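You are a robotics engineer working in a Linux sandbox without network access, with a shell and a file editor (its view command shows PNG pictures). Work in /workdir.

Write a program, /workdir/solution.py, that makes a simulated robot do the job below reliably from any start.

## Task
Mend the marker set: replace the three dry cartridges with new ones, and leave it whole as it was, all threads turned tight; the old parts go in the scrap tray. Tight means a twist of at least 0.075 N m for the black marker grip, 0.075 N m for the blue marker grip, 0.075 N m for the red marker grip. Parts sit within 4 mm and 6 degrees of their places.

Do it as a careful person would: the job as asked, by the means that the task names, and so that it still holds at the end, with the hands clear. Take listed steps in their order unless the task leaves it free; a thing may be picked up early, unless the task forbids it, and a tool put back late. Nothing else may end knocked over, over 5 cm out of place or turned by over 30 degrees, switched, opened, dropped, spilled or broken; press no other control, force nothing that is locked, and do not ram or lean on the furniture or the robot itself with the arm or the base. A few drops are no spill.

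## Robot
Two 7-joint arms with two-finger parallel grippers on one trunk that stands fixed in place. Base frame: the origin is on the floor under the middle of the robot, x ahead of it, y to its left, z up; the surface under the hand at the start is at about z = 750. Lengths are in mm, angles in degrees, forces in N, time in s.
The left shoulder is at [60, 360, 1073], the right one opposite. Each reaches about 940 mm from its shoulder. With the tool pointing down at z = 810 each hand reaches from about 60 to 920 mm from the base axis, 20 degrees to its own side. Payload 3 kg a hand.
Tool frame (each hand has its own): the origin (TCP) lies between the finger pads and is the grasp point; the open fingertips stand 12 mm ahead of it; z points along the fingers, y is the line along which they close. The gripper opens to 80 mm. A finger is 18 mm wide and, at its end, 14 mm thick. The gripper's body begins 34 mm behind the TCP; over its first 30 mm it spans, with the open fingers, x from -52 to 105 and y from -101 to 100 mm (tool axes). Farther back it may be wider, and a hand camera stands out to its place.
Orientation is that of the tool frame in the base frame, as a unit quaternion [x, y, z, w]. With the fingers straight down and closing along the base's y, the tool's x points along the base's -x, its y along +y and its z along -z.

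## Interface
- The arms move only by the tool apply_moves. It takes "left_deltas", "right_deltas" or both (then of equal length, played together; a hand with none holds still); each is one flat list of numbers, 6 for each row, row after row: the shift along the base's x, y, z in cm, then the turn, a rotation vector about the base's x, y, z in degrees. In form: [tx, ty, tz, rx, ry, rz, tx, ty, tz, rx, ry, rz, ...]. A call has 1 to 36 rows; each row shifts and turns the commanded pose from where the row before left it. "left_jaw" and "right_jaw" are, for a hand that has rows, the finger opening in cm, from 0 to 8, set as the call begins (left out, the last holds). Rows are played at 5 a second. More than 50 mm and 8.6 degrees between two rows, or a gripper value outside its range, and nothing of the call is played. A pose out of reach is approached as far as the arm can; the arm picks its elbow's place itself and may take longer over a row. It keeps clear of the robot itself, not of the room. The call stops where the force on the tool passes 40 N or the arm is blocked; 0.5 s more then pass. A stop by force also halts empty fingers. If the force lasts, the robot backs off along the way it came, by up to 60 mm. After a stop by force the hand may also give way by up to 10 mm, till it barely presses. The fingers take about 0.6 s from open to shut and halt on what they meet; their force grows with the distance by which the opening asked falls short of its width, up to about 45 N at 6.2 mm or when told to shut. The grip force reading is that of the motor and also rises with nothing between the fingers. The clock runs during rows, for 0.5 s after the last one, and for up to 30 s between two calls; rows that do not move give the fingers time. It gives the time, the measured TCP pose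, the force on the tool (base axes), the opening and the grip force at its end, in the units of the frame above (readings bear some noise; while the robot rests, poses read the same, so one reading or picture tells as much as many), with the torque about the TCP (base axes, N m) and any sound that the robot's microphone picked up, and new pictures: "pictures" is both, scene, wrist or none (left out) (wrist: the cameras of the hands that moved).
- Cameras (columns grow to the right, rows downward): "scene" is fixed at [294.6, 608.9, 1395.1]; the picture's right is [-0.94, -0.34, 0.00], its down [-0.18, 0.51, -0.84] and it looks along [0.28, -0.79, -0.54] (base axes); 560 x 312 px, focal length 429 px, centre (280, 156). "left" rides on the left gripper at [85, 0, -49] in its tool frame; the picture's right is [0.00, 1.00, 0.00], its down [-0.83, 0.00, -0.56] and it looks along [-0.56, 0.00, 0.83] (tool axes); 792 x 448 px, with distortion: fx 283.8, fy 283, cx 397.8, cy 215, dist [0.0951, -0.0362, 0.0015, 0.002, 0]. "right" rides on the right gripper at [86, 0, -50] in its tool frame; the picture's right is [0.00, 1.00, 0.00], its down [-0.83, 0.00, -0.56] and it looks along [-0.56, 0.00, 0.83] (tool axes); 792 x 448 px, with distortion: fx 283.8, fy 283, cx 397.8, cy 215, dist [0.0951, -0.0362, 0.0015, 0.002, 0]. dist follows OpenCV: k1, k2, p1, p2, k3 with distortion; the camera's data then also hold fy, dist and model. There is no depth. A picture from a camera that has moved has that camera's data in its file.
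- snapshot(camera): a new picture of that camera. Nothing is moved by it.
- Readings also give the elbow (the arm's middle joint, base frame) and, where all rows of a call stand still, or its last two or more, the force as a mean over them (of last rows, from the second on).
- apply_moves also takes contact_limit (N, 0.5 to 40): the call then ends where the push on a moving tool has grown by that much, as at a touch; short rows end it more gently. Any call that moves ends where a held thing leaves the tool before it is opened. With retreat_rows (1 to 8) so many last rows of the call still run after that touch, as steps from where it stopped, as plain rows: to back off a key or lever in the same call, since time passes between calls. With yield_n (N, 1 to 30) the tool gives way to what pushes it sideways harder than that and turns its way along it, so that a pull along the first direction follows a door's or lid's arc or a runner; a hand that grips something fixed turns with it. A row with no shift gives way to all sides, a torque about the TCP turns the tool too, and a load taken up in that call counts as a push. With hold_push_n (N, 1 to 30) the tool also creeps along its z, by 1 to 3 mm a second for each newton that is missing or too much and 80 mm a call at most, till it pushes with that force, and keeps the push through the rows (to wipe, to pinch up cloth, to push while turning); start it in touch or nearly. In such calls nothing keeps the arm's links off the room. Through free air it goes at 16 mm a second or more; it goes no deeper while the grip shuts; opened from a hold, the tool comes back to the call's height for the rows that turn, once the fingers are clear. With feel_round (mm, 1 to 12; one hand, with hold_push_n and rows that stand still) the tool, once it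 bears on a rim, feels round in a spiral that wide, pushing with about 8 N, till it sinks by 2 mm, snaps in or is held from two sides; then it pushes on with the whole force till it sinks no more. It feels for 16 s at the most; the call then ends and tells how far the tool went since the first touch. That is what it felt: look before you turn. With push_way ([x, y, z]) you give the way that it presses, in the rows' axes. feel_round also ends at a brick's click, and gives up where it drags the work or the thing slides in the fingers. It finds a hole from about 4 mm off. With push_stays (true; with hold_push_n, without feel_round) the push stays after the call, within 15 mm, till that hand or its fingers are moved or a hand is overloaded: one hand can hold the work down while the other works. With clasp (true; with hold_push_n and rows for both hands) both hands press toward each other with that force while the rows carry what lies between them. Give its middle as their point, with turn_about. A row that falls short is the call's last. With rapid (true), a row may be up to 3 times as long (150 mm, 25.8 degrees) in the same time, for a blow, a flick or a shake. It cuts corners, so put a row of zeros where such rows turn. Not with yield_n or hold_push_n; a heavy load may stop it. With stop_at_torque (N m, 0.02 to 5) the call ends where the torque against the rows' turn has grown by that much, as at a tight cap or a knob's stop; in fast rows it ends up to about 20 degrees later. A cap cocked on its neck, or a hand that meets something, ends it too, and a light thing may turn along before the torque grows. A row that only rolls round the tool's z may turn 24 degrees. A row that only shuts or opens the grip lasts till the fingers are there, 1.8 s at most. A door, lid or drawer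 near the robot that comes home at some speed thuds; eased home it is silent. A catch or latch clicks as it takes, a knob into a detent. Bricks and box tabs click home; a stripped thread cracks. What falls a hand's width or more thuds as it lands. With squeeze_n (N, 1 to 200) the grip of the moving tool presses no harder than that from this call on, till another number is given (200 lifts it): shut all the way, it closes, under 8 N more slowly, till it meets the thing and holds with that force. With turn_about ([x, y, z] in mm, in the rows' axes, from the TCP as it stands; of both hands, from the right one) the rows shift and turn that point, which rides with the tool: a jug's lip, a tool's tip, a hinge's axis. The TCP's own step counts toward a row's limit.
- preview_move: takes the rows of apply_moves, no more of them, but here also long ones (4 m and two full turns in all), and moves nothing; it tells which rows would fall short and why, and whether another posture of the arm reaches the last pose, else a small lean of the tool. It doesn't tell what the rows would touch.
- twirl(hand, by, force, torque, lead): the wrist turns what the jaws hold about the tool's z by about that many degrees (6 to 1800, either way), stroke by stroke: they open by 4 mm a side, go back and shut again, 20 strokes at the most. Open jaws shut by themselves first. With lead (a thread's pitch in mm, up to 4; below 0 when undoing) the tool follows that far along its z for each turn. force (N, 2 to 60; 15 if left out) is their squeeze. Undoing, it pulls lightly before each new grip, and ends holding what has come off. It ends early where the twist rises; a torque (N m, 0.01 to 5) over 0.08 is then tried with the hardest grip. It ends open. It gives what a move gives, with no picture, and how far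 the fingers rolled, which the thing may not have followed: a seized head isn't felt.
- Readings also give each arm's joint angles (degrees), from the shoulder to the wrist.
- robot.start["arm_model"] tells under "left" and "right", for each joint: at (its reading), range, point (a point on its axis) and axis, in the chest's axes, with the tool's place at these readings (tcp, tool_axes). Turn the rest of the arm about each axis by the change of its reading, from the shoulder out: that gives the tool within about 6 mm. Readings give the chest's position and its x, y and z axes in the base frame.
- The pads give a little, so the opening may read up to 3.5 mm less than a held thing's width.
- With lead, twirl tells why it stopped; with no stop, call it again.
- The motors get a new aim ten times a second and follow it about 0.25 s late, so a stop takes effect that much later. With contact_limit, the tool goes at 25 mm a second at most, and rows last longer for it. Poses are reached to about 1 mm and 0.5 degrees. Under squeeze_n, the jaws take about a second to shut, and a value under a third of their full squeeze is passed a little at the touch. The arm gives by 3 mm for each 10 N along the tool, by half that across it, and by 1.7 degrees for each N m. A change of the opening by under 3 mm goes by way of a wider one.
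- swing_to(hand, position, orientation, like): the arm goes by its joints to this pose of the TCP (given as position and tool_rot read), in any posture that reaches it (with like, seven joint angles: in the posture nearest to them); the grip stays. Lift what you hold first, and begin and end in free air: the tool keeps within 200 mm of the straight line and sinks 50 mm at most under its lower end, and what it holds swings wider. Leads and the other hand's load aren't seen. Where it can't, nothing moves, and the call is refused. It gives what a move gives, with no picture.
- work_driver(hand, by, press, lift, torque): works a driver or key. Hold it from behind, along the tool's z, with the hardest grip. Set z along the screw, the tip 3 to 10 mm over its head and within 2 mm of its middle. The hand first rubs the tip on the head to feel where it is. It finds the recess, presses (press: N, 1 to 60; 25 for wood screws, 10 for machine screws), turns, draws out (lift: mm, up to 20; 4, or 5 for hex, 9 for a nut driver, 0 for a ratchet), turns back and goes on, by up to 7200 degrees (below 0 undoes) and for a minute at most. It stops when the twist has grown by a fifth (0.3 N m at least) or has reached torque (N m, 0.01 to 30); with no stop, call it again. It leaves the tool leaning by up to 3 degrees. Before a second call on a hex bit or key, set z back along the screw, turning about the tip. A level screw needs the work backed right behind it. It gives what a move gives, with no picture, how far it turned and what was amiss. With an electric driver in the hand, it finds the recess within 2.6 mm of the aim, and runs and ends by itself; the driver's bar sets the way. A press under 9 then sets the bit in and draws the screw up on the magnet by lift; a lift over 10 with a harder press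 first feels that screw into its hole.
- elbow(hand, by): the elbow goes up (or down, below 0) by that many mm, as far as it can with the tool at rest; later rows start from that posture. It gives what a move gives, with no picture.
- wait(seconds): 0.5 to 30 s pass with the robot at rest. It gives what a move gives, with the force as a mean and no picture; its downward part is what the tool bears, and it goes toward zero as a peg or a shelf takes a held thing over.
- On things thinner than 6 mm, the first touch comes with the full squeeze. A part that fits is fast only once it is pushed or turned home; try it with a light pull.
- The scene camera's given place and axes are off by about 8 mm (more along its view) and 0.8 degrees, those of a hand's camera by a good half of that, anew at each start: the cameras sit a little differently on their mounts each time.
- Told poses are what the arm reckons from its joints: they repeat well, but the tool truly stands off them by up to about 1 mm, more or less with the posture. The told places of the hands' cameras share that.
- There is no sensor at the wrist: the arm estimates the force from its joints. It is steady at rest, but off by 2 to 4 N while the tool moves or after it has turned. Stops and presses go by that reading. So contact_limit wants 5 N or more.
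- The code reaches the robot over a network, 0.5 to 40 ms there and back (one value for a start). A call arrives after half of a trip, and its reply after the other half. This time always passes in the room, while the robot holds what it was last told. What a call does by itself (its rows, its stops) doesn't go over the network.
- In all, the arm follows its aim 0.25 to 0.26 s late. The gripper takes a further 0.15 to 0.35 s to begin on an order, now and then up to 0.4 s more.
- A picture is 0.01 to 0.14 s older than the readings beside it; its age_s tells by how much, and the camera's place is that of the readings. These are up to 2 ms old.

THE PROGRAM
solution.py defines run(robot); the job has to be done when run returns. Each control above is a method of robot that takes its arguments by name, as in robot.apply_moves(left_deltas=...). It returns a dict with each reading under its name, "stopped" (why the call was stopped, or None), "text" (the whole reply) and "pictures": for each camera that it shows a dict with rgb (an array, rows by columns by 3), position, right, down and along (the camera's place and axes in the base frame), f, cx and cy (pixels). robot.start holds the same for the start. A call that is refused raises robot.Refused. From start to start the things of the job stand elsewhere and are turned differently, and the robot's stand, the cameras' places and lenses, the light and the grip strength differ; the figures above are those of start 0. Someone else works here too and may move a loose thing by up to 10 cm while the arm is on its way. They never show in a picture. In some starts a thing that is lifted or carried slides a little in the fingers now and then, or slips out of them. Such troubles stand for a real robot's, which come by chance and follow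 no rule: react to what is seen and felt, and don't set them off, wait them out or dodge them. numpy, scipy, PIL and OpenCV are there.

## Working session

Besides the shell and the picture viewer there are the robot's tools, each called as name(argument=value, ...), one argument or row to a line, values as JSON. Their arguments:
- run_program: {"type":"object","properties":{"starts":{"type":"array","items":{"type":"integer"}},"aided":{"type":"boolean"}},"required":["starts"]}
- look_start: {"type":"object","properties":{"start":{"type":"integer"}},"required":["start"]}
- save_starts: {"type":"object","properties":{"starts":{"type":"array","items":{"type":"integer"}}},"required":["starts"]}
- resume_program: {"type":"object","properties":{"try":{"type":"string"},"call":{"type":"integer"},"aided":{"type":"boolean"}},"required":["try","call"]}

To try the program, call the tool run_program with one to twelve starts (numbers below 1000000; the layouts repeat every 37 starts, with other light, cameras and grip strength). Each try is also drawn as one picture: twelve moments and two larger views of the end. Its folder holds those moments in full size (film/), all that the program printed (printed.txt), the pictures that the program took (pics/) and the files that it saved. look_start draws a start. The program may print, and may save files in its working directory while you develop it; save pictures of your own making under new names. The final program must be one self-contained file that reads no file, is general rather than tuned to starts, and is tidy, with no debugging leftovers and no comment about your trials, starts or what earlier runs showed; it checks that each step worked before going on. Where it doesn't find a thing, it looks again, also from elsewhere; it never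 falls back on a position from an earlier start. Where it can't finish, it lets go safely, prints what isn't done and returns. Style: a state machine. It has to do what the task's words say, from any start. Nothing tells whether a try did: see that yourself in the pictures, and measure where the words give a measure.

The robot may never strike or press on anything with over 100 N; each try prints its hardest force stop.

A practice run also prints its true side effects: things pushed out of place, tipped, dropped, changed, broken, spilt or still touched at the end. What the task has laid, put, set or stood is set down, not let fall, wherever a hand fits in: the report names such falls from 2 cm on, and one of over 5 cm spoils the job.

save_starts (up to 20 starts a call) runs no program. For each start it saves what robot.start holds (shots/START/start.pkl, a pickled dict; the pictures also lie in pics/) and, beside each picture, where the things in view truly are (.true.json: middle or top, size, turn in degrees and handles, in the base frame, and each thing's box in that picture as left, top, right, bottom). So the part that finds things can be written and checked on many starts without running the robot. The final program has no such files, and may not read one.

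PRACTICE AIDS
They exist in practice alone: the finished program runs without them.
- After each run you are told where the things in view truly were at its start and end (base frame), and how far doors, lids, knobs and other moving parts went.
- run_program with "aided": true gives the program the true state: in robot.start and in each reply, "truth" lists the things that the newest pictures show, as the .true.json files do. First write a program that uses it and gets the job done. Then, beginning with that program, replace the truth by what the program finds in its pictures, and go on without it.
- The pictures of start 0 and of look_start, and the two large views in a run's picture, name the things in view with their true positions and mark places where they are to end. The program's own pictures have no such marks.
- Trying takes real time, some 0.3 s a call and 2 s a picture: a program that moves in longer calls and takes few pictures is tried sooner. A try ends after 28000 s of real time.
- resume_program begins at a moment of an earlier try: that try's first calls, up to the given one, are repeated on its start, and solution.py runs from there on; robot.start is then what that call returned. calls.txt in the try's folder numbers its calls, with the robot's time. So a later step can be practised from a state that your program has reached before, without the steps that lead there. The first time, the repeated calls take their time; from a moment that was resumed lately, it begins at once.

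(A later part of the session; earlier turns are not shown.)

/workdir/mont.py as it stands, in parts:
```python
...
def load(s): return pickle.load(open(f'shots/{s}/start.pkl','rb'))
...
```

View /workdir/v/a.png

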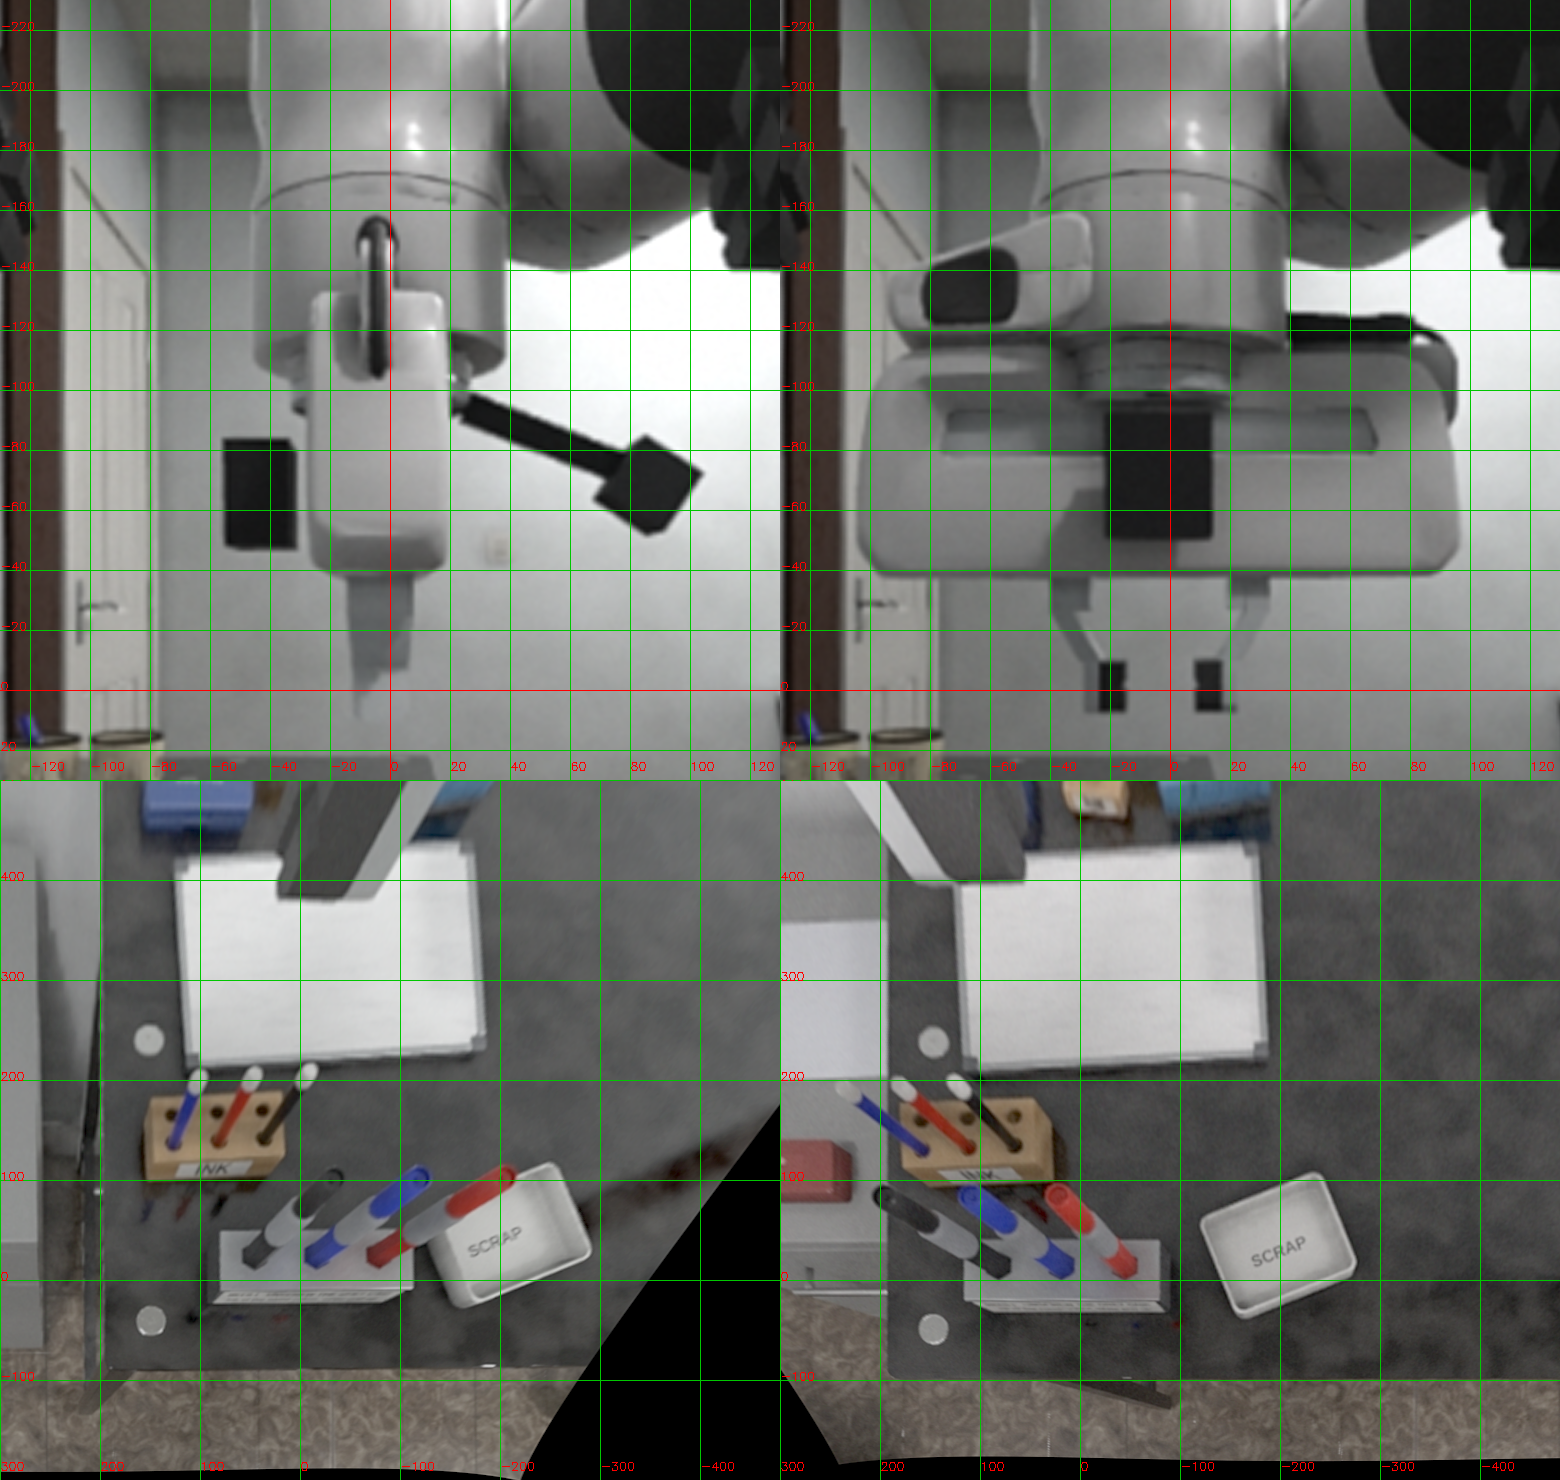

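```bash
mkdir -p /workdir/src && cd /workdir && cat > src/10_head.py <<'E'
"""Refill three markers: grips off, dry cartridges to the tray, new ones in, grips back on and tight.

Lengths are in mm, angles in degrees, forces in N, twists in N m.  A hand's pose is its TCP, a yaw about the
vertical and a tilt; the fingers always close along a level line.  With yaw 0 and tilt 0 they point down and the
camera is on the robot's side; a positive tilt points them away from the camera's side.
"""
from collections import namedtuple

import cv2
import numpy as np
from scipy.spatial.transform import Rotation

UP = np.array([0.0, 0.0, 1.0])
SIDE = {"right": 1, "left": -1}
COLOURS = ("red", "blue", "black")

# Sizes of the parts.  Heights count from the table, or from the part's own foot.
TABLE_GUESS = 750.0
HOLDER_HALF, HOLDER_TOP, HOLDER_SHIFT = (28.0, 90.0), 34.0, -4.0
SOCKET_PITCH = 58.0
SHOULDER, MOUTH, BORE_FLOOR = 73.4, 79.4, 9.4
GRIP_RADIUS, GRIP_GREY, GRIP_LENGTH, CAP_RADIUS = 11.0, 36.5, 70.0, 9.0
THREAD_PITCH, THREAD_TURN = 2.0, 730.0
INK_RADIUS, INK_LENGTH, INK_PLUG, INK_FOOT = 6.0, 95.0, 11.0, 5.0
BLOCK_HALF, BLOCK_TOP = (44.0, 62.0), 30.0
TRAY_HALF, TRAY_RIM, TRAY_FLOOR, TRAY_WALL = (62.5, 50.0), 22.0, 4.0, 3.0

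# How the parts are held: the grip by its upper edge with the cap just under the palm, a cartridge near its top.
GRIP_HOLD = 38.5
INK_HOLD = 86.5
TWIST_NEEDED = 0.075

Pose = namedtuple("Pose", "p yaw tilt")


class Stuck(Exception):
    """A step cannot be carried out."""


def unit(v):
    return v / np.maximum(np.linalg.norm(v, axis=-1, keepdims=True), 1e-9)


def dot(a, b):
    return np.sum(a * b, axis=-1, keepdims=True)


def wrap(angle, period=360.0):
    return (angle + period / 2) % period - period / 2


def heading(yaw):
    """The level unit vector at this yaw."""
    a = np.radians(yaw)
    return np.stack([np.cos(a), np.sin(a), np.zeros_like(a)], -1)


def bearing(v):
    return np.degrees(np.arctan2(v[..., 1], v[..., 0]))


def at_height(p, z):
    return np.array([p[0], p[1], z])


def turned(yaw):
    """Axes, as columns, of a thing that stands upright at this yaw."""
    return np.stack([heading(yaw), heading(yaw + 90.0), UP], -1)


def tool_axes(yaw, tilt):
    """The tool's axes as columns; takes arrays too."""
    yaw, tilt = np.broadcast_arrays(np.asarray(yaw, float), np.asarray(tilt, float))
    ahead, c, s = heading(yaw), np.cos(np.radians(tilt))[..., None], np.sin(np.radians(tilt))[..., None]
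    return np.stack([-c * ahead - s * UP, heading(yaw + 90.0), s * ahead - c * UP], -1)
E
cat > src/20_plan.py <<'E'


# ---------------------------------------------------------------------------------------------- reach and clearance

UPPER_ARM, FOREARM, FOREARM_KINK, WRIST_BACK, WRIST_OFFSET = 326.6, 392.8, 12.1, 207.0, 88.0
STRETCH_LIMIT = 702.0
Posture = namedtuple("Posture", "stretch bend roll wrist")
Block = namedtuple("Block", "p yaw half radius top")


def posture(shoulder, side, p, yaw, tilt):
    """The elbow-up posture for these poses: shoulder-to-wrist distance, joints 6 and 7, and the wrist's place."""
    axes = tool_axes(yaw, tilt)
    z = axes[..., 2]
    hub = p - WRIST_BACK * z
    back = unit(shoulder - hub) + UP
    for _ in range(8):
        offset = unit(back - dot(back, z) * z)
        wrist = hub + WRIST_OFFSET * offset
        line = unit(wrist - shoulder)
        span = np.linalg.norm(wrist - shoulder, axis=-1, keepdims=True)
        dip = np.arccos(np.clip((span ** 2 + FOREARM ** 2 - UPPER_ARM ** 2) / (2 * span * FOREARM), -1, 1))
        dip = dip + np.radians(FOREARM_KINK)
        back = np.sin(dip) * unit(UP - dot(UP, line) * line) - np.cos(dip) * line
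    level_roll = side * (bearing(p - shoulder) - yaw)
    roll = -side * np.degrees(np.arctan2(dot(offset, axes[..., 1]), dot(offset, axes[..., 0])))[..., 0]
    bend = np.degrees(np.arcsin(np.clip(dot(back, offset), -1, 1)))[..., 0]
    return Posture(span[..., 0], bend, level_roll + wrap(roll - level_roll), wrist)


def strain(shoulder, side, p, yaw, tilt):
    """How awkward these poses are for the arm: 0 is easy, infinite is out of its range."""
    q = posture(shoulder, side, p, yaw, tilt)
    roll = np.abs(q.roll + 45.0)
    cost = ((np.maximum(q.stretch - 660, 0) / 20) ** 2 + (np.maximum(35 - q.bend, 0) / 10) ** 2
            + (np.maximum(roll - 110, 0) / 20) ** 2)
    return np.where((q.stretch > STRETCH_LIMIT) | (q.bend < 12) | (roll > 150), np.inf, cost)


def box_skin(low, high, step):
    grids = [np.linspace(a, b, max(2, int(np.ceil((b - a) / step)) + 1)) for a, b in zip(low, high)]
    points = np.stack(np.meshgrid(*grids), -1).reshape(-1, 3)
    return points[np.any(np.isclose(points, low) | np.isclose(points, high), axis=1)]


def finger_boxes(opening):
    """The fingers as boxes in the tool's frame."""
    boxes = []
    for inner, outer, half, z0, z1 in ((0, 14, 9, -6, 12), (8, 22, 10, -20, -6), (10, 26, 11, -34, -20)):
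        near, far = opening / 2 + inner, opening / 2 + outer
        boxes += [((-half, near, z0), (half, far, z1)), ((-half, -far, z0), (half, -near, z1))]
    return boxes


def hand_skin(opening):
    """Points on the fingers, the hand's body, its camera and the last link, in the tool's frame."""
    body = [((-21, -101, -55), (21, 101, -34)), ((-31, -102, -110), (31, 102, -55)), ((-53, -19, -82), (-28, 19, -43))]
    camera = box_skin((-13, -14, -13), (13, 14, 13), 7) @ Rotation.from_euler("y", 34, degrees=True).as_matrix()
    stalk = np.linspace((30, 0, -84), (78, 0, -62), 7)
    link = [46 * heading(a) - z * UP for a in range(0, 360, 20) for z in range(110, 261, 25)]
    return np.vstack([box_skin(*b, 6) for b in finger_boxes(opening)] + [box_skin(*b, 11) for b in body]
                     + [camera + (90, 0, -66), stalk, link]).astype(np.float32)


def column(p, radius, top):
    return Block(p, 0.0, (0.0, 0.0), radius, top)


def gap_to(points, block):
    """Distance of points from an upright block with rounded corners."""
    c, s = np.cos(np.radians(block.yaw)), np.sin(np.radians(block.yaw))
    dx, dy = points[..., 0] - float(block.p[0]), points[..., 1] - float(block.p[1])
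    u, v = np.abs(float(c) * dx + float(s) * dy) - block.half[0], np.abs(float(c) * dy - float(s) * dx) - block.half[1]
    beside = np.hypot(np.maximum(u, 0), np.maximum(v, 0)) + np.minimum(np.maximum(u, v), 0) - block.radius
    return np.maximum(beside, points[..., 2] - float(block.top))


def clearance(shoulder, side, p, yaw, tilt, opening, blocks, table):
    """The least gap between the hand at each pose and the blocks or the table."""
    axes = tool_axes(yaw, tilt).astype(np.float32)
    skin = hand_skin(opening) @ np.swapaxes(axes, -1, -2) + np.asarray(p, np.float32)[..., None, :]
    wrist = posture(shoulder, side, p, yaw, tilt).wrist
    gap = np.minimum(skin[..., 2].min(-1), wrist[..., 2] - 75) - table
    for block in blocks:
        gap = np.minimum(gap, np.minimum(gap_to(skin, block).min(-1), gap_to(wrist, block) - 75))
    return gap


def grid(*values):
    """Every combination of the values, as one flat array for each of them."""
    return [g.ravel() for g in np.meshgrid(*[np.asarray(v, float) for v in values])]
E
cat > layouts.py <<'E'
import json,pickle,numpy as np
def layout(s):
    T={}
    for c in ['left','right','scene']:
        for t in json.load(open(f'/workdir/shots/{s}/pics/000_{c}.true.json'))['things']:
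            p=t.get('centre') or t.get('top')
            T.setdefault(t['name'],{})[tuple(p[:2])]=t['yaw']
    b=np.array(list(T['blue marker barrel'])[0]+(750.,))
    ink=sorted(T['ink cartridge'],key=lambda p:p[1])
    tray=list(T['scrap tray'].items())[0]
    return dict(blue=b,ink={c:np.array(p+(755.,)) for c,p in zip(('black','red','blue'),ink)},ink_yaw=list(T['ink cartridge'].values())[0],tray=np.array(tray[0]+(750.,)),tray_yaw=tray[1])
E
cat > t_plan.py <<'E'
exec(open('src/10_head.py').read()); exec(open('src/20_plan.py').read())
from layouts import layout
import time
np.set_printoptions(precision=1,suppress=True,linewidth=200)
SH={'right':np.array([60,-360,1073.]),'left':np.array([60,360,1073.])}
for h,p,y,t,j in [('right',(500.7,-222.6,1125.2),0,0,(68.1,14.8)),('right',(490,-5,830),0,25,(24.2,105.4)),('right',(689,84,920),0,0,(69.5,47.4)),('right',(550,-63,880),0,30,(0,96)),('left',(600,120,950),-90,30,(0,-104.5)),('left',(560,60,1075),-90,56,(0,-115.6))]:
    q=posture(SH[h],SIDE[h],np.array(p,float),y,t); print(q.stretch,q.bend,q.roll,j)
print(len(hand_skin(30)))
YAW=np.arange(-110,291,10)
def tray_blocks(c,yaw):
    A=turned(yaw); a,b=TRAY_HALF
    return [Block(c+A@(s*(a-1.5),0,0),yaw,(1.5,b),0,772) for s in(1,-1)]+[Block(c+A@(0,s*(b-1.5),0),yaw,(a,1.5),0,772) for s in(1,-1)]
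def costs(h,p,yaw,tilt,op,blocks):
    c=strain(SH[h],SIDE[h],p,yaw,tilt); ok=np.isfinite(c); g=np.full(len(c),-99.)
    if ok.any(): g[ok]=clearance(SH[h],SIDE[h],p[ok],yaw[ok],tilt[ok],op,blocks,750)
    return np.where(g<2.5,np.inf,c+(np.maximum(12-g,0)/4)**2),g
for s in range(27):
    t0=time.time()
    L=layout(s); b=L['blue']; M={c:b+(0,58*(i-1),0) for i,c in enumerate(COLOURS)}
    park={'red':b+(-64,-84,0),'blue':b+(-64,-26,0),'black':b+(-64,84,0)}
    base=[Block(b+(-4,0,0),0,HOLDER_HALF,0,784)]+[column(m,12,824) for m in M.values()]+[column(m,8.5,829.5) for m in M.values()]+[column(p,10,820) for p in park.values()]
    base+=[Block(L['ink']['red'],L['ink_yaw']+90,BLOCK_HALF,0,780)]+tray_blocks(L['tray'],L['tray_yaw'])
    def obst(skip=None): return base+[column(m,6,854.5) for c,m in M.items() if skip!=('m',c)]+[column(m,6,850) for c,m in L['ink'].items() if skip!=('i',c)]
    out=f'{s}: '
    for c in COLOURS:
        best=(np.inf,)
        for h in SH:
            T=np.arange(0,46,5.); yaw,tilt=grid(SIDE[h]*YAW,T)
            c1,g1=costs(h,np.tile(L['ink'][c]+INK_HOLD*UP,(len(yaw),1)),yaw,tilt,26,obst(('i',c)))
            c2,g2=costs(h,np.tile(at_height(M[c],750+BORE_FLOOR+INK_HOLD+2),(len(yaw),1)),yaw,tilt,24,obst(('m',c)))
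            for t in T:
                i=np.flatnonzero(tilt==t); a=i[np.argmin(c1[i])]; d=i[np.argmin(c2[i])]
                tot=c1[a]+c2[d]+(t/30)**2
                if tot<best[0]: best=(round(tot,1),h[0],t,yaw[a],round(g1[a]),yaw[d],round(g2[d]))
        out+=' '.join(str(x) for x in best)+' | '
    out+='\n     dry: '
    # scrap
    plc={}
    for h in SH:
        for tg in (-65,-55,-48,25,32,40,48):
            yaw,inc=grid(SIDE[h]*YAW,[12,20,30]); sg=np.sign(tg); tilt=tg-sg*(90-inc)
            d=heading(yaw)*-sg
            dev=np.abs(wrap(bearing(d)-L['tray_yaw'],180))
            ci=np.cos(np.radians(inc))[:,None]; si=np.sin(np.radians(inc))[:,None]
            p=L['tray']+UP*(TRAY_FLOOR+8)-d*(INK_HOLD*ci-47.5)+UP*INK_HOLD*si
            c,g=costs(h,p,yaw,tilt,22,obst()); c=c+np.where(dev>55,np.inf,(dev/30)**2)+((inc-12)/6)**2
            i=np.argmin(c); plc[h,tg]=(c[i],yaw[i],inc[i],round(dev[i]),round(g[i]))
    for c in COLOURS:
        best=(np.inf,)
        for (h,tg),v in plc.items():
            yaw,tilt=grid(SIDE[h]*YAW,[tg])
            c2,g2=costs(h,np.tile(at_height(M[c],750+BORE_FLOOR+INK_HOLD+2),(len(yaw),1)),yaw,tilt,26,obst(('m',c)))
            i=np.argmin(c2); tot=c2[i]+v[0]
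            if tot<best[0]: best=(round(tot,1),h[0],tg,yaw[i],round(g2[i]),'/',)+v[1:]
        out+=' '.join(str(x) for x in best)+' | '
    print(out.replace('.0 ',' '),round(time.time()-t0,1))
E
python3 t_plan.py
```

```text
454.7288705683084 68.0605172176439 17.316262826898964 (68.1, 14.8)
451.61254730402726 16.01810536731086 102.37528540388365 (24.2, 105.4)
684.0548646651001 66.03761146866822 35.21759296819271 (69.5, 47.4)
451.81095051704466 14.318229856984216 100.05850532876087 (0, 96)
485.1977123985481 42.53184236435241 -104.3093308430281 (0, -104.5)
469.9699230764898 56.075105478999355 -114.9392680119109 (0, -115.6)
1423
0: 2 l 0 -50 17 20 6 | 2 l 0 -40 12 20 6 | 2 l 0 -50 17 30 6 | 
     dry: 2.1 r -65 -100 6 / 110 12 2 12 | 2.1 r -65 160 6 / 110 12 2 12 | 2.1 r -65 190 6 / 110 12 2 12 |  2.5
1: 4.2 l 15 -60 10 -70 5 | 3.8 l 10 -50 11 -40 5 | 4.6 l 15 -70 12 -70 5 | 
     dry: 9.7 r 25 90 5 / -110 20 21 11 | 9.7 r 25 90 5 / -110 20 21 11 | 9.8 r 25 0 5 / -110 20 21 11 |  1.0
2: 3 l 10 20 12 -40 5 | 3.1 l 10 20 13 -40 5 | 2.6 l 5 10 12 -80 6 | 
     dry: 2.1 r -65 -100 6 / 90 12 0 12 | 2.1 r -65 170 6 / 90 12 0 12 | 2.1 r -65 190 6 / 90 12 0 12 |  1.6
3: 4.3 l 15 -60 12 -70 5 | 3.5 l 10 -50 13 -40 5 | 4.1 r 15 40 15 110 5 | 
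     dry: 2.1 r -65 -100 6 / 90 12 2 12 | 2.1 r -65 170 6 / 90 12 2 12 | 2.1 r -65 190 6 / 90 12 2 12 |  2.6
4: 2 l 0 -60 15 20 6 | 2 l 0 40 16 20 6 | 2 l 0 30 12 30 6 | 
     dry: 2.6 r -65 -100 6 / 100 12 9 10 | 2.6 r -65 160 6 / 100 12 9 10 | 2.6 r -65 190 6 / 100 12 9 10 |  2.2
5: 3.2 l 10 -30 13 -40 5 | 2.4 l 5 -20 12 -80 6 | 4.6 l 20 -40 13 -100 4 | 
     dry: 2.1 r -65 -100 6 / 90 12 3 12 | 2.1 r -65 170 6 / 90 12 3 12 | 2.1 r -65 190 6 / 90 12 3 12 |  1.3
6: 7.3 r 20 50 12 80 4 | 6.8 l 30 -60 10 -70 4 | 4.3 r 15 20 10 70 5 | 
     dry: 3.6 r -65 -100 6 / 70 12 14 9 | 3.6 r -65 170 6 / 70 12 14 9 | 3.7 r -55 140 5 / 70 12 14 9 |  1.0
7: 2 l 0 -40 13 30 6 | 2 l 0 -40 14 30 6 | 2 l 0 -40 13 40 6 | 
     dry: 2 r -65 -100 6 / 90 12 0 12 | 2 r -65 160 6 / 90 12 0 12 | 2 r -65 190 6 / 90 12 0 12 |  2.5
8: 2.4 l 5 -30 16 -80 6 | 2 l 0 -20 13 30 6 | 3.1 l 10 -30 14 -140 5 | 
     dry: 2 r -65 -100 6 / 70 12 1 12 | 2 r -65 160 6 / 70 12 1 12 | 2.1 r -65 190 6 / 70 12 1 12 |  2.0
9: 4.4 l 20 -30 12 10 4 | 2.9 l 10 -20 17 -40 5 | 7.2 l 25 -30 13 -90 4 | 
     dry: 2 r -65 -100 6 / 90 12 0 12 | 2 r -65 160 6 / 90 12 0 12 | 2.6 r -65 190 6 / 90 12 0 12 |  1.6
10: 2.7 r 5 50 15 80 6 | 2.6 l 5 -50 16 -40 6 | 2.1 r 0 40 12 -30 6 | 
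     dry: 2.1 r -65 -100 6 / 90 12 5 12 | 2.1 r -65 170 6 / 90 12 5 12 | 2.1 r -65 190 6 / 90 12 5 12 |  2.4
11: 2.6 l 5 -50 15 -30 6 | 2.3 l 0 50 15 30 6 | 3.1 l 10 -50 13 -140 5 | 
     dry: 4.7 r -55 -90 5 / 70 12 20 8 | 4.7 r -55 160 5 / 70 12 20 8 | 4.7 r -55 170 5 / 70 12 20 8 |  2.0
12: 8.2 l 25 -40 11 -10 4 | 4.9 l 20 -30 14 -80 4 | 14.7 r 45 50 6 70 4 | 
     dry: 2 r -65 -100 6 / 90 12 1 12 | 2 r -65 170 6 / 90 12 1 12 | 2.6 r -65 190 6 / 90 12 1 12 |  1.4
13: 2 l 0 -40 15 20 6 | 2 l 0 -40 15 20 6 | 2 l 0 -40 15 30 6 | 
     dry: 2.6 r -65 -100 6 / 90 12 10 10 | 2.6 r -65 160 6 / 90 12 10 10 | 2.6 r -65 190 6 / 90 12 10 10 |  2.5
14: 2.4 l 5 -50 14 -80 6 | 2 l 0 -50 16 30 6 | 2.9 l 5 -50 14 -80 6 | 
     dry: 2.1 r -65 -100 6 / 90 12 6 11 | 2.1 r -65 160 6 / 90 12 6 11 | 2.2 r -65 190 6 / 90 12 6 11 |  2.2
15: 2.4 l 5 -40 15 -80 6 | 2 l 0 -40 17 20 6 | 3.3 l 10 -40 14 -140 5 | 
     dry: 2 r -65 -100 6 / 90 12 0 12 | 2 r -65 170 6 / 90 12 0 12 | 2 r -65 190 6 / 90 12 0 12 |  1.7
16: 3.3 l 10 -50 13 -30 5 | 2.5 l 5 -40 12 -40 6 | 3.7 l 15 -50 11 -70 5 | 
     dry: 5.3 r -48 -90 5 / 70 12 10 8 | 5.3 r -48 160 5 / 70 12 10 8 | 5.3 r -48 150 5 / 70 12 10 8 |  1.6
17: 4 l 15 30 12 -70 5 | 4.1 l 15 30 12 -110 5 | 3.8 l 10 20 13 -140 5 | 
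     dry: 2.4 r -65 -100 6 / 100 12 4 12 | 2.4 r -65 160 6 / 100 12 4 12 | 2.4 r -65 190 6 / 100 12 4 12 |  1.8
18: 5 l 20 -50 12 10 4 | 3.7 l 15 -40 15 -70 5 | 6.7 l 25 -50 10 -90 4 | 
     dry: 2.1 r -65 -100 6 / 110 12 1 12 | 2.1 r -65 160 6 / 110 12 1 12 | 2.6 r -65 190 6 / 110 12 1 12 |  1.1
19: 3.5 l 10 -40 14 -40 5 | 2.7 l 5 -30 14 -80 6 | 4.4 l 20 -40 11 -80 4 | 
     dry: 7.5 r 25 90 5 / -110 20 27 9 | 7.5 r 25 70 5 / -110 20 27 9 | 8.8 r 25 40 5 / -110 20 27 9 |  1.1
20: 2 l 0 -30 16 20 6 | 2 l 0 -30 16 30 6 | 2.9 l 5 -30 15 -80 6 | 
     dry: 2.1 r -65 -100 6 / 80 12 3 12 | 2.1 r -65 160 6 / 80 12 3 12 | 2.1 r -65 190 6 / 80 12 3 12 |  1.6
21: 2.4 r 5 40 13 80 6 | 3.2 r 10 40 12 140 5 | 2 r 0 40 15 -30 6 | 
     dry: 2.1 r -65 -100 6 / 80 12 4 12 | 2.1 r -65 170 6 / 80 12 4 12 | 2.1 r -65 120 6 / 80 12 4 12 |  1.5
22: 2 l 0 -30 13 20 6 | 2 l 0 -30 13 20 6 | 2 l 0 -30 13 30 6 | 
     dry: 2.1 r -65 -100 6 / 90 12 1 12 | 2.1 r -65 170 6 / 90 12 1 12 | 2.1 r -65 190 6 / 90 12 1 12 |  2.5
23: 2 l 0 -30 16 20 6 | 2 l 0 -30 16 20 6 | 2 l 0 -30 16 30 6 | 
     dry: 2.5 r -65 -100 6 / 90 12 6 11 | 2.5 r -65 170 6 / 90 12 6 11 | 2.5 r -65 190 6 / 90 12 6 11 |  2.4
24: 3.4 l 10 -60 14 -40 5 | 2.9 l 5 -50 14 -80 6 | 4.1 l 15 -50 10 -110 5 | 
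     dry: 2.6 r -65 -100 6 / 10 12 9 10 | 2.6 r -65 160 6 / 10 12 9 10 | 2.7 r -65 190 6 / 10 12 9 10 |  1.3
25: 3.5 l 10 -60 13 -30 5 | 3 l 10 -50 12 -40 5 | 3.7 l 15 -60 12 -70 5 | 
     dry: 7.7 r 25 90 5 / -110 20 36 8 | 7.7 r 25 90 5 / -110 20 36 8 | 7.7 r 25 -10 5 / -110 20 36 8 |  1.1
26: 3.4 l 10 -40 14 -30 5 | 2.4 l 5 -30 14 -40 6 | 4.4 l 20 -40 11 -80 4 | 
     dry: 2.5 r -65 -100 6 / 80 12 10 10 | 2.5 r -65 160 6 / 80 12 10 10 | 3.1 r -65 190 6 / 80 12 10 10 |  1.1
```

```bash
cd /workdir && ls && cat src/10_head.py src/20_plan.py && cat base.py show.py pp.sh cam0.py layouts.py
```

```text
base.py
cam0.py
layouts.py
mont.py
pics
pp.sh
runs
shots
show.py
solution.py
src
start0
t_plan.py
tab.py
v
"""Refill three markers: grips off, dry cartridges to the tray, new ones in, grips back on and tight.

Lengths are in mm, angles in degrees, forces in N, twists in N m.  A hand's pose is its TCP, a yaw about the
vertical and a tilt; the fingers always close along a level line.  With yaw 0 and tilt 0 they point down and the
camera is on the robot's side; a positive tilt points them away from the camera's side.
"""
from collections import namedtuple

import cv2
import numpy as np
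from scipy.spatial.transform import Rotation

UP = np.array([0.0, 0.0, 1.0])
SIDE = {"right": 1, "left": -1}
COLOURS = ("red", "blue", "black")

# Sizes of the parts.  Heights count from the table, or from the part's own foot.
TABLE_GUESS = 750.0
HOLDER_HALF, HOLDER_TOP, HOLDER_SHIFT = (28.0, 90.0), 34.0, -4.0
SOCKET_PITCH = 58.0
SHOULDER, MOUTH, BORE_FLOOR = 73.4, 79.4, 9.4
GRIP_RADIUS, GRIP_GREY, GRIP_LENGTH, CAP_RADIUS = 11.0, 36.5, 70.0, 9.0
THREAD_PITCH, THREAD_TURN = 2.0, 730.0
INK_RADIUS, INK_LENGTH, INK_PLUG, INK_FOOT = 6.0, 95.0, 11.0, 5.0
BLOCK_HALF, BLOCK_TOP = (44.0, 62.0), 30.0
TRAY_HALF, TRAY_RIM, TRAY_FLOOR, TRAY_WALL = (62.5, 50.0), 22.0, 4.0, 3.0

# How the parts are held: the grip by its upper edge with the cap just under the palm, a cartridge near its top.
GRIP_HOLD = 38.5
INK_HOLD = 86.5
TWIST_NEEDED = 0.075

Pose = namedtuple("Pose", "p yaw tilt")


class Stuck(Exception):
    """A step cannot be carried out."""


def unit(v):
    return v / np.maximum(np.linalg.norm(v, axis=-1, keepdims=True), 1e-9)


def dot(a, b):
    return np.sum(a * b, axis=-1, keepdims=True)


def wrap(angle, period=360.0):
    return (angle + period / 2) % period - period / 2


def heading(yaw):
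    """The level unit vector at this yaw."""
    a = np.radians(yaw)
    return np.stack([np.cos(a), np.sin(a), np.zeros_like(a)], -1)


def bearing(v):
    return np.degrees(np.arctan2(v[..., 1], v[..., 0]))


def at_height(p, z):
    return np.array([p[0], p[1], z])


def turned(yaw):
    """Axes, as columns, of a thing that stands upright at this yaw."""
    return np.stack([heading(yaw), heading(yaw + 90.0), UP], -1)


def tool_axes(yaw, tilt):
    """The tool's axes as columns; takes arrays too."""
    yaw, tilt = np.broadcast_arrays(np.asarray(yaw, float), np.asarray(tilt, float))
    ahead, c, s = heading(yaw), np.cos(np.radians(tilt))[..., None], np.sin(np.radians(tilt))[..., None]
    return np.stack([-c * ahead - s * UP, heading(yaw + 90.0), s * ahead - c * UP], -1)


# ---------------------------------------------------------------------------------------------- reach and clearance

UPPER_ARM, FOREARM, FOREARM_KINK, WRIST_BACK, WRIST_OFFSET = 326.6, 392.8, 12.1, 207.0, 88.0
STRETCH_LIMIT = 702.0
Posture = namedtuple("Posture", "stretch bend roll wrist")
Block = namedtuple("Block", "p yaw half radius top")


def posture(shoulder, side, p, yaw, tilt):
    """The elbow-up posture for these poses: shoulder-to-wrist distance, joints 6 and 7, and the wrist's place."""
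    axes = tool_axes(yaw, tilt)
    z = axes[..., 2]
    hub = p - WRIST_BACK * z
    back = unit(shoulder - hub) + UP
    for _ in range(8):
        offset = unit(back - dot(back, z) * z)
        wrist = hub + WRIST_OFFSET * offset
        line = unit(wrist - shoulder)
        span = np.linalg.norm(wrist - shoulder, axis=-1, keepdims=True)
        dip = np.arccos(np.clip((span ** 2 + FOREARM ** 2 - UPPER_ARM ** 2) / (2 * span * FOREARM), -1, 1))
        dip = dip + np.radians(FOREARM_KINK)
        back = np.sin(dip) * unit(UP - dot(UP, line) * line) - np.cos(dip) * line
    level_roll = side * (bearing(p - shoulder) - yaw)
    roll = -side * np.degrees(np.arctan2(dot(offset, axes[..., 1]), dot(offset, axes[..., 0])))[..., 0]
    bend = np.degrees(np.arcsin(np.clip(dot(back, offset), -1, 1)))[..., 0]
    return Posture(span[..., 0], bend, level_roll + wrap(roll - level_roll), wrist)


def strain(shoulder, side, p, yaw, tilt):
    """How awkward these poses are for the arm: 0 is easy, infinite is out of its range."""
    q = posture(shoulder, side, p, yaw, tilt)
    roll = np.abs(q.roll + 45.0)
    cost = ((np.maximum(q.stretch - 660, 0) / 20) ** 2 + (np.maximum(35 - q.bend, 0) / 10) ** 2
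            + (np.maximum(roll - 110, 0) / 20) ** 2)
    return np.where((q.stretch > STRETCH_LIMIT) | (q.bend < 12) | (roll > 150), np.inf, cost)


def box_skin(low, high, step):
    grids = [np.linspace(a, b, max(2, int(np.ceil((b - a) / step)) + 1)) for a, b in zip(low, high)]
    points = np.stack(np.meshgrid(*grids), -1).reshape(-1, 3)
    return points[np.any(np.isclose(points, low) | np.isclose(points, high), axis=1)]


def finger_boxes(opening):
    """The fingers as boxes in the tool's frame."""
    boxes = []
    for inner, outer, half, z0, z1 in ((0, 14, 9, -6, 12), (8, 22, 10, -20, -6), (10, 26, 11, -34, -20)):
        near, far = opening / 2 + inner, opening / 2 + outer
        boxes += [((-half, near, z0), (half, far, z1)), ((-half, -far, z0), (half, -near, z1))]
    return boxes


def hand_skin(opening):
    """Points on the fingers, the hand's body, its camera and the last link, in the tool's frame."""
    body = [((-21, -101, -55), (21, 101, -34)), ((-31, -102, -110), (31, 102, -55)), ((-53, -19, -82), (-28, 19, -43))]
    camera = box_skin((-13, -14, -13), (13, 14, 13), 7) @ Rotation.from_euler("y", 34, degrees=True).as_matrix()
    stalk = np.linspace((30, 0, -84), (78, 0, -62), 7)
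    link = [46 * heading(a) - z * UP for a in range(0, 360, 20) for z in range(110, 261, 25)]
    return np.vstack([box_skin(*b, 6) for b in finger_boxes(opening)] + [box_skin(*b, 11) for b in body]
                     + [camera + (90, 0, -66), stalk, link]).astype(np.float32)


def column(p, radius, top):
    return Block(p, 0.0, (0.0, 0.0), radius, top)


def gap_to(points, block):
    """Distance of points from an upright block with rounded corners."""
    c, s = np.cos(np.radians(block.yaw)), np.sin(np.radians(block.yaw))
    dx, dy = points[..., 0] - float(block.p[0]), points[..., 1] - float(block.p[1])
    u, v = np.abs(float(c) * dx + float(s) * dy) - block.half[0], np.abs(float(c) * dy - float(s) * dx) - block.half[1]
    beside = np.hypot(np.maximum(u, 0), np.maximum(v, 0)) + np.minimum(np.maximum(u, v), 0) - block.radius
    return np.maximum(beside, points[..., 2] - float(block.top))


def clearance(shoulder, side, p, yaw, tilt, opening, blocks, table):
    """The least gap between the hand at each pose and the blocks or the table."""
    axes = tool_axes(yaw, tilt).astype(np.float32)
    skin = hand_skin(opening) @ np.swapaxes(axes, -1, -2) + np.asarray(p, np.float32)[..., None, :]
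    wrist = posture(shoulder, side, p, yaw, tilt).wrist
    gap = np.minimum(skin[..., 2].min(-1), wrist[..., 2] - 75) - table
    for block in blocks:
        gap = np.minimum(gap, np.minimum(gap_to(skin, block).min(-1), gap_to(wrist, block) - 75))
    return gap


def grid(*values):
    """Every combination of the values, as one flat array for each of them."""
    return [g.ravel() for g in np.meshgrid(*[np.asarray(v, float) for v in values])]
import numpy as np, cv2, pickle
from scipy.spatial.transform import Rotation as Rot
DOWN=Rot.from_quat([0,1,0,0])
def rz(a): return Rot.from_euler('z',a,degrees=True)
def ry(a): return Rot.from_euler('y',a,degrees=True)
def rx(a): return Rot.from_euler('x',a,degrees=True)
class B:
    def __init__(s,robot):
        s.r=robot; s.last=dict(robot.start); s.n=0; s.watch=['red marker barrel','red marker grip']
    def pose(s,h): return np.array(s.last[h+'_position'],float),Rot.from_quat(s.last[h+'_tool_rot'])
    def take(s,o,tag='',hs=('right',)):
        s.last.update(o); s.n+=1
        line=f"{s.n} {tag} t={o.get('t')}"
        if o.get("sound") or o.get("heard"): line+=" SOUND "+str(o.get("sound"))
        if o.get('stopped'): line+=f" STOP[{o.get('stopped')}]"
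        for h in hs:
            if h+'_position' in o:
                R=Rot.from_quat(o[h+'_tool_rot'])*DOWN.inv()
                line+=f" {h[0]} {o[h+'_position']} e{np.round(R.as_euler('ZYX',degrees=True),1).tolist()} F{o.get(h+'_wrist_force')} M{o.get(h+'_moment')} w {o.get(h+'_grip_width')}/{o.get(h+'_grip_force')} j7 {o.get(h+'_joint angles')[6]}"
        print(line)
        extra=[l for l in o['text'].split('\n') if not l.startswith(('left','right','chest','t:','stopped'))]
        if extra: print('   TEXT',extra)
        if o.get('pictures'):
            pickle.dump(o,open(f'obs_{s.n:03d}.pkl','wb'))
            T=o.get('truth') or []
            if isinstance(T,dict): T=T.get('things',[])
            w=[(t['name'],t.get('centre'),t['yaw'],t.get('tilt'),t.get('foot_top_z'),t['size']) for t in T if any(k in t['name'] for k in s.watch)]
            if w: print('   T',w)
        return o
    def go(s,h,p=None,R=None,step=40,rstep=8,tag='go',jaw=None,hold=0,**kw):
        p0,R0=s.pose(h)
        p=p0 if p is None else np.array(p,float); R=R0 if R is None else R
        d=p-p0; rv=(R*R0.inv()).as_rotvec(degrees=True)
        n=int(max(1,np.ceil(np.linalg.norm(d)/step),np.ceil(np.linalg.norm(rv)/rstep)))
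        rows=(list(d/n/10)+list(rv/n))*n+[0]*6*hold
        a={h+'_deltas':[float(x) for x in rows]}
        if jaw is not None: a[h+'_jaw']=jaw/10
        return s.take(s.r.apply_moves(**a,**kw),tag,(h,))
    def rel(s,h,d=(0,0,0),rv=(0,0,0),n=1,tag='rel',jaw=None,hold=0,**kw):
        rows=(list(np.array(d)/n/10)+list(np.array(rv)/n))*n+[0]*6*hold
        a={h+'_deltas':[float(x) for x in rows]}
        if jaw is not None: a[h+'_jaw']=jaw/10
        return s.take(s.r.apply_moves(**a,**kw),tag,(h,))
import sys,cv2,numpy as np,glob,os,pickle
run=glob.glob(f'runs/{sys.argv[1]}*')[0]
L=[]
crop=os.environ.get('CROP'); Z=float(os.environ.get('Z',1)); NC=int(os.environ.get('NC',2))
for a in sys.argv[2:]:
    n,c=a[:-1],{'r':'right','l':'left','s':'scene'}[a[-1]]
    if os.path.exists(f'{run}/obs_{int(n):03d}.pkl'): im=pickle.load(open(f'{run}/obs_{int(n):03d}.pkl','rb'))['pictures'][c]['rgb'][:,:,::-1].copy()
    else: im=cv2.imread(f'{run}/pics/{int(n):03d}_{c}.png')
    if c!='scene':
        if not os.environ.get('NOROT'): im=cv2.rotate(im,cv2.ROTATE_180)
    else:
        im=cv2.resize(im,(792,448),interpolation=cv2.INTER_CUBIC)
    if crop:
        x0,y0,x1,y1=map(int,crop.split(',')); im=im[y0:y1,x0:x1]
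    im=cv2.resize(im,None,fx=Z,fy=Z,interpolation=cv2.INTER_CUBIC)
    g=float(os.environ.get('G',1))
    if g!=1: im=(255*(im/255.)**g).astype(np.uint8)
    cv2.putText(im,a,(5,20),0,.7,(0,255,255),2)
    L.append(im)
while len(L)%NC: L.append(L[0]*0)
cv2.imwrite('v/a.png',np.vstack([np.hstack(L[i:i+NC]) for i in range(0,len(L),NC)]))
sed -e 's/the force on the tool changed by as much as was asked; the commanded pose now lies on the row.s line, as far along as the tool got/TOUCH/' -e 's/, \[2[02].0, 2[24].0, [67][14].0\]//g' -e 's/, \[12.0, 12.0, 95.0\]//g' -e 's/ marker//g' -e 's/\.0\b//g' runs/$1*/printed.txt
import numpy as np,cv2,pickle
from scipy.spatial.transform import Rotation as Rot
def proj(p,X):
    C=np.array([p['right'],p['down'],p['along']]); q=(X-p['position'])@C.T
    x=q[...,0]/q[...,2]; y=q[...,1]/q[...,2]
    k1,k2,p1,p2,_=p.get('dist',np.zeros(5)); r2=x*x+y*y; f=1+k1*r2+k2*r2*r2
    xd=x*f+2*p1*x*y+p2*(r2+2*x*x); yd=y*f+p1*(r2+2*y*y)+2*p2*x*y
    bad=(r2>2.6)|(q[...,2]<1)
    u=np.stack([p['f']*xd+p['cx'],p.get('fy',p['f'])*yd+p['cy']],-1); u[bad]=-100
    return u
def rect(p,X):
    u=proj(p,X).astype(np.float32); return cv2.remap(p['rgb'][:,:,::-1].copy(),u[...,0],u[...,1],cv2.INTER_CUBIC)
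import json,pickle,numpy as np
def layout(s):
    T={}
    for c in ['left','right','scene']:
        for t in json.load(open(f'/workdir/shots/{s}/pics/000_{c}.true.json'))['things']:
            p=t.get('centre') or t.get('top')
            T.setdefault(t['name'],{})[tuple(p[:2])]=t['yaw']
    b=np.array(list(T['blue marker barrel'])[0]+(750.,))
    ink=sorted(T['ink cartridge'],key=lambda p:p[1])
    tray=list(T['scrap tray'].items())[0]
    return dict(blue=b,ink={c:np.array(p+(755.,)) for c,p in zip(('black','red','blue'),ink)},ink_yaw=list(T['ink cartridge'].values())[0],tray=np.array(tray[0]+(750.,)),tray_yaw=tray[1])
```

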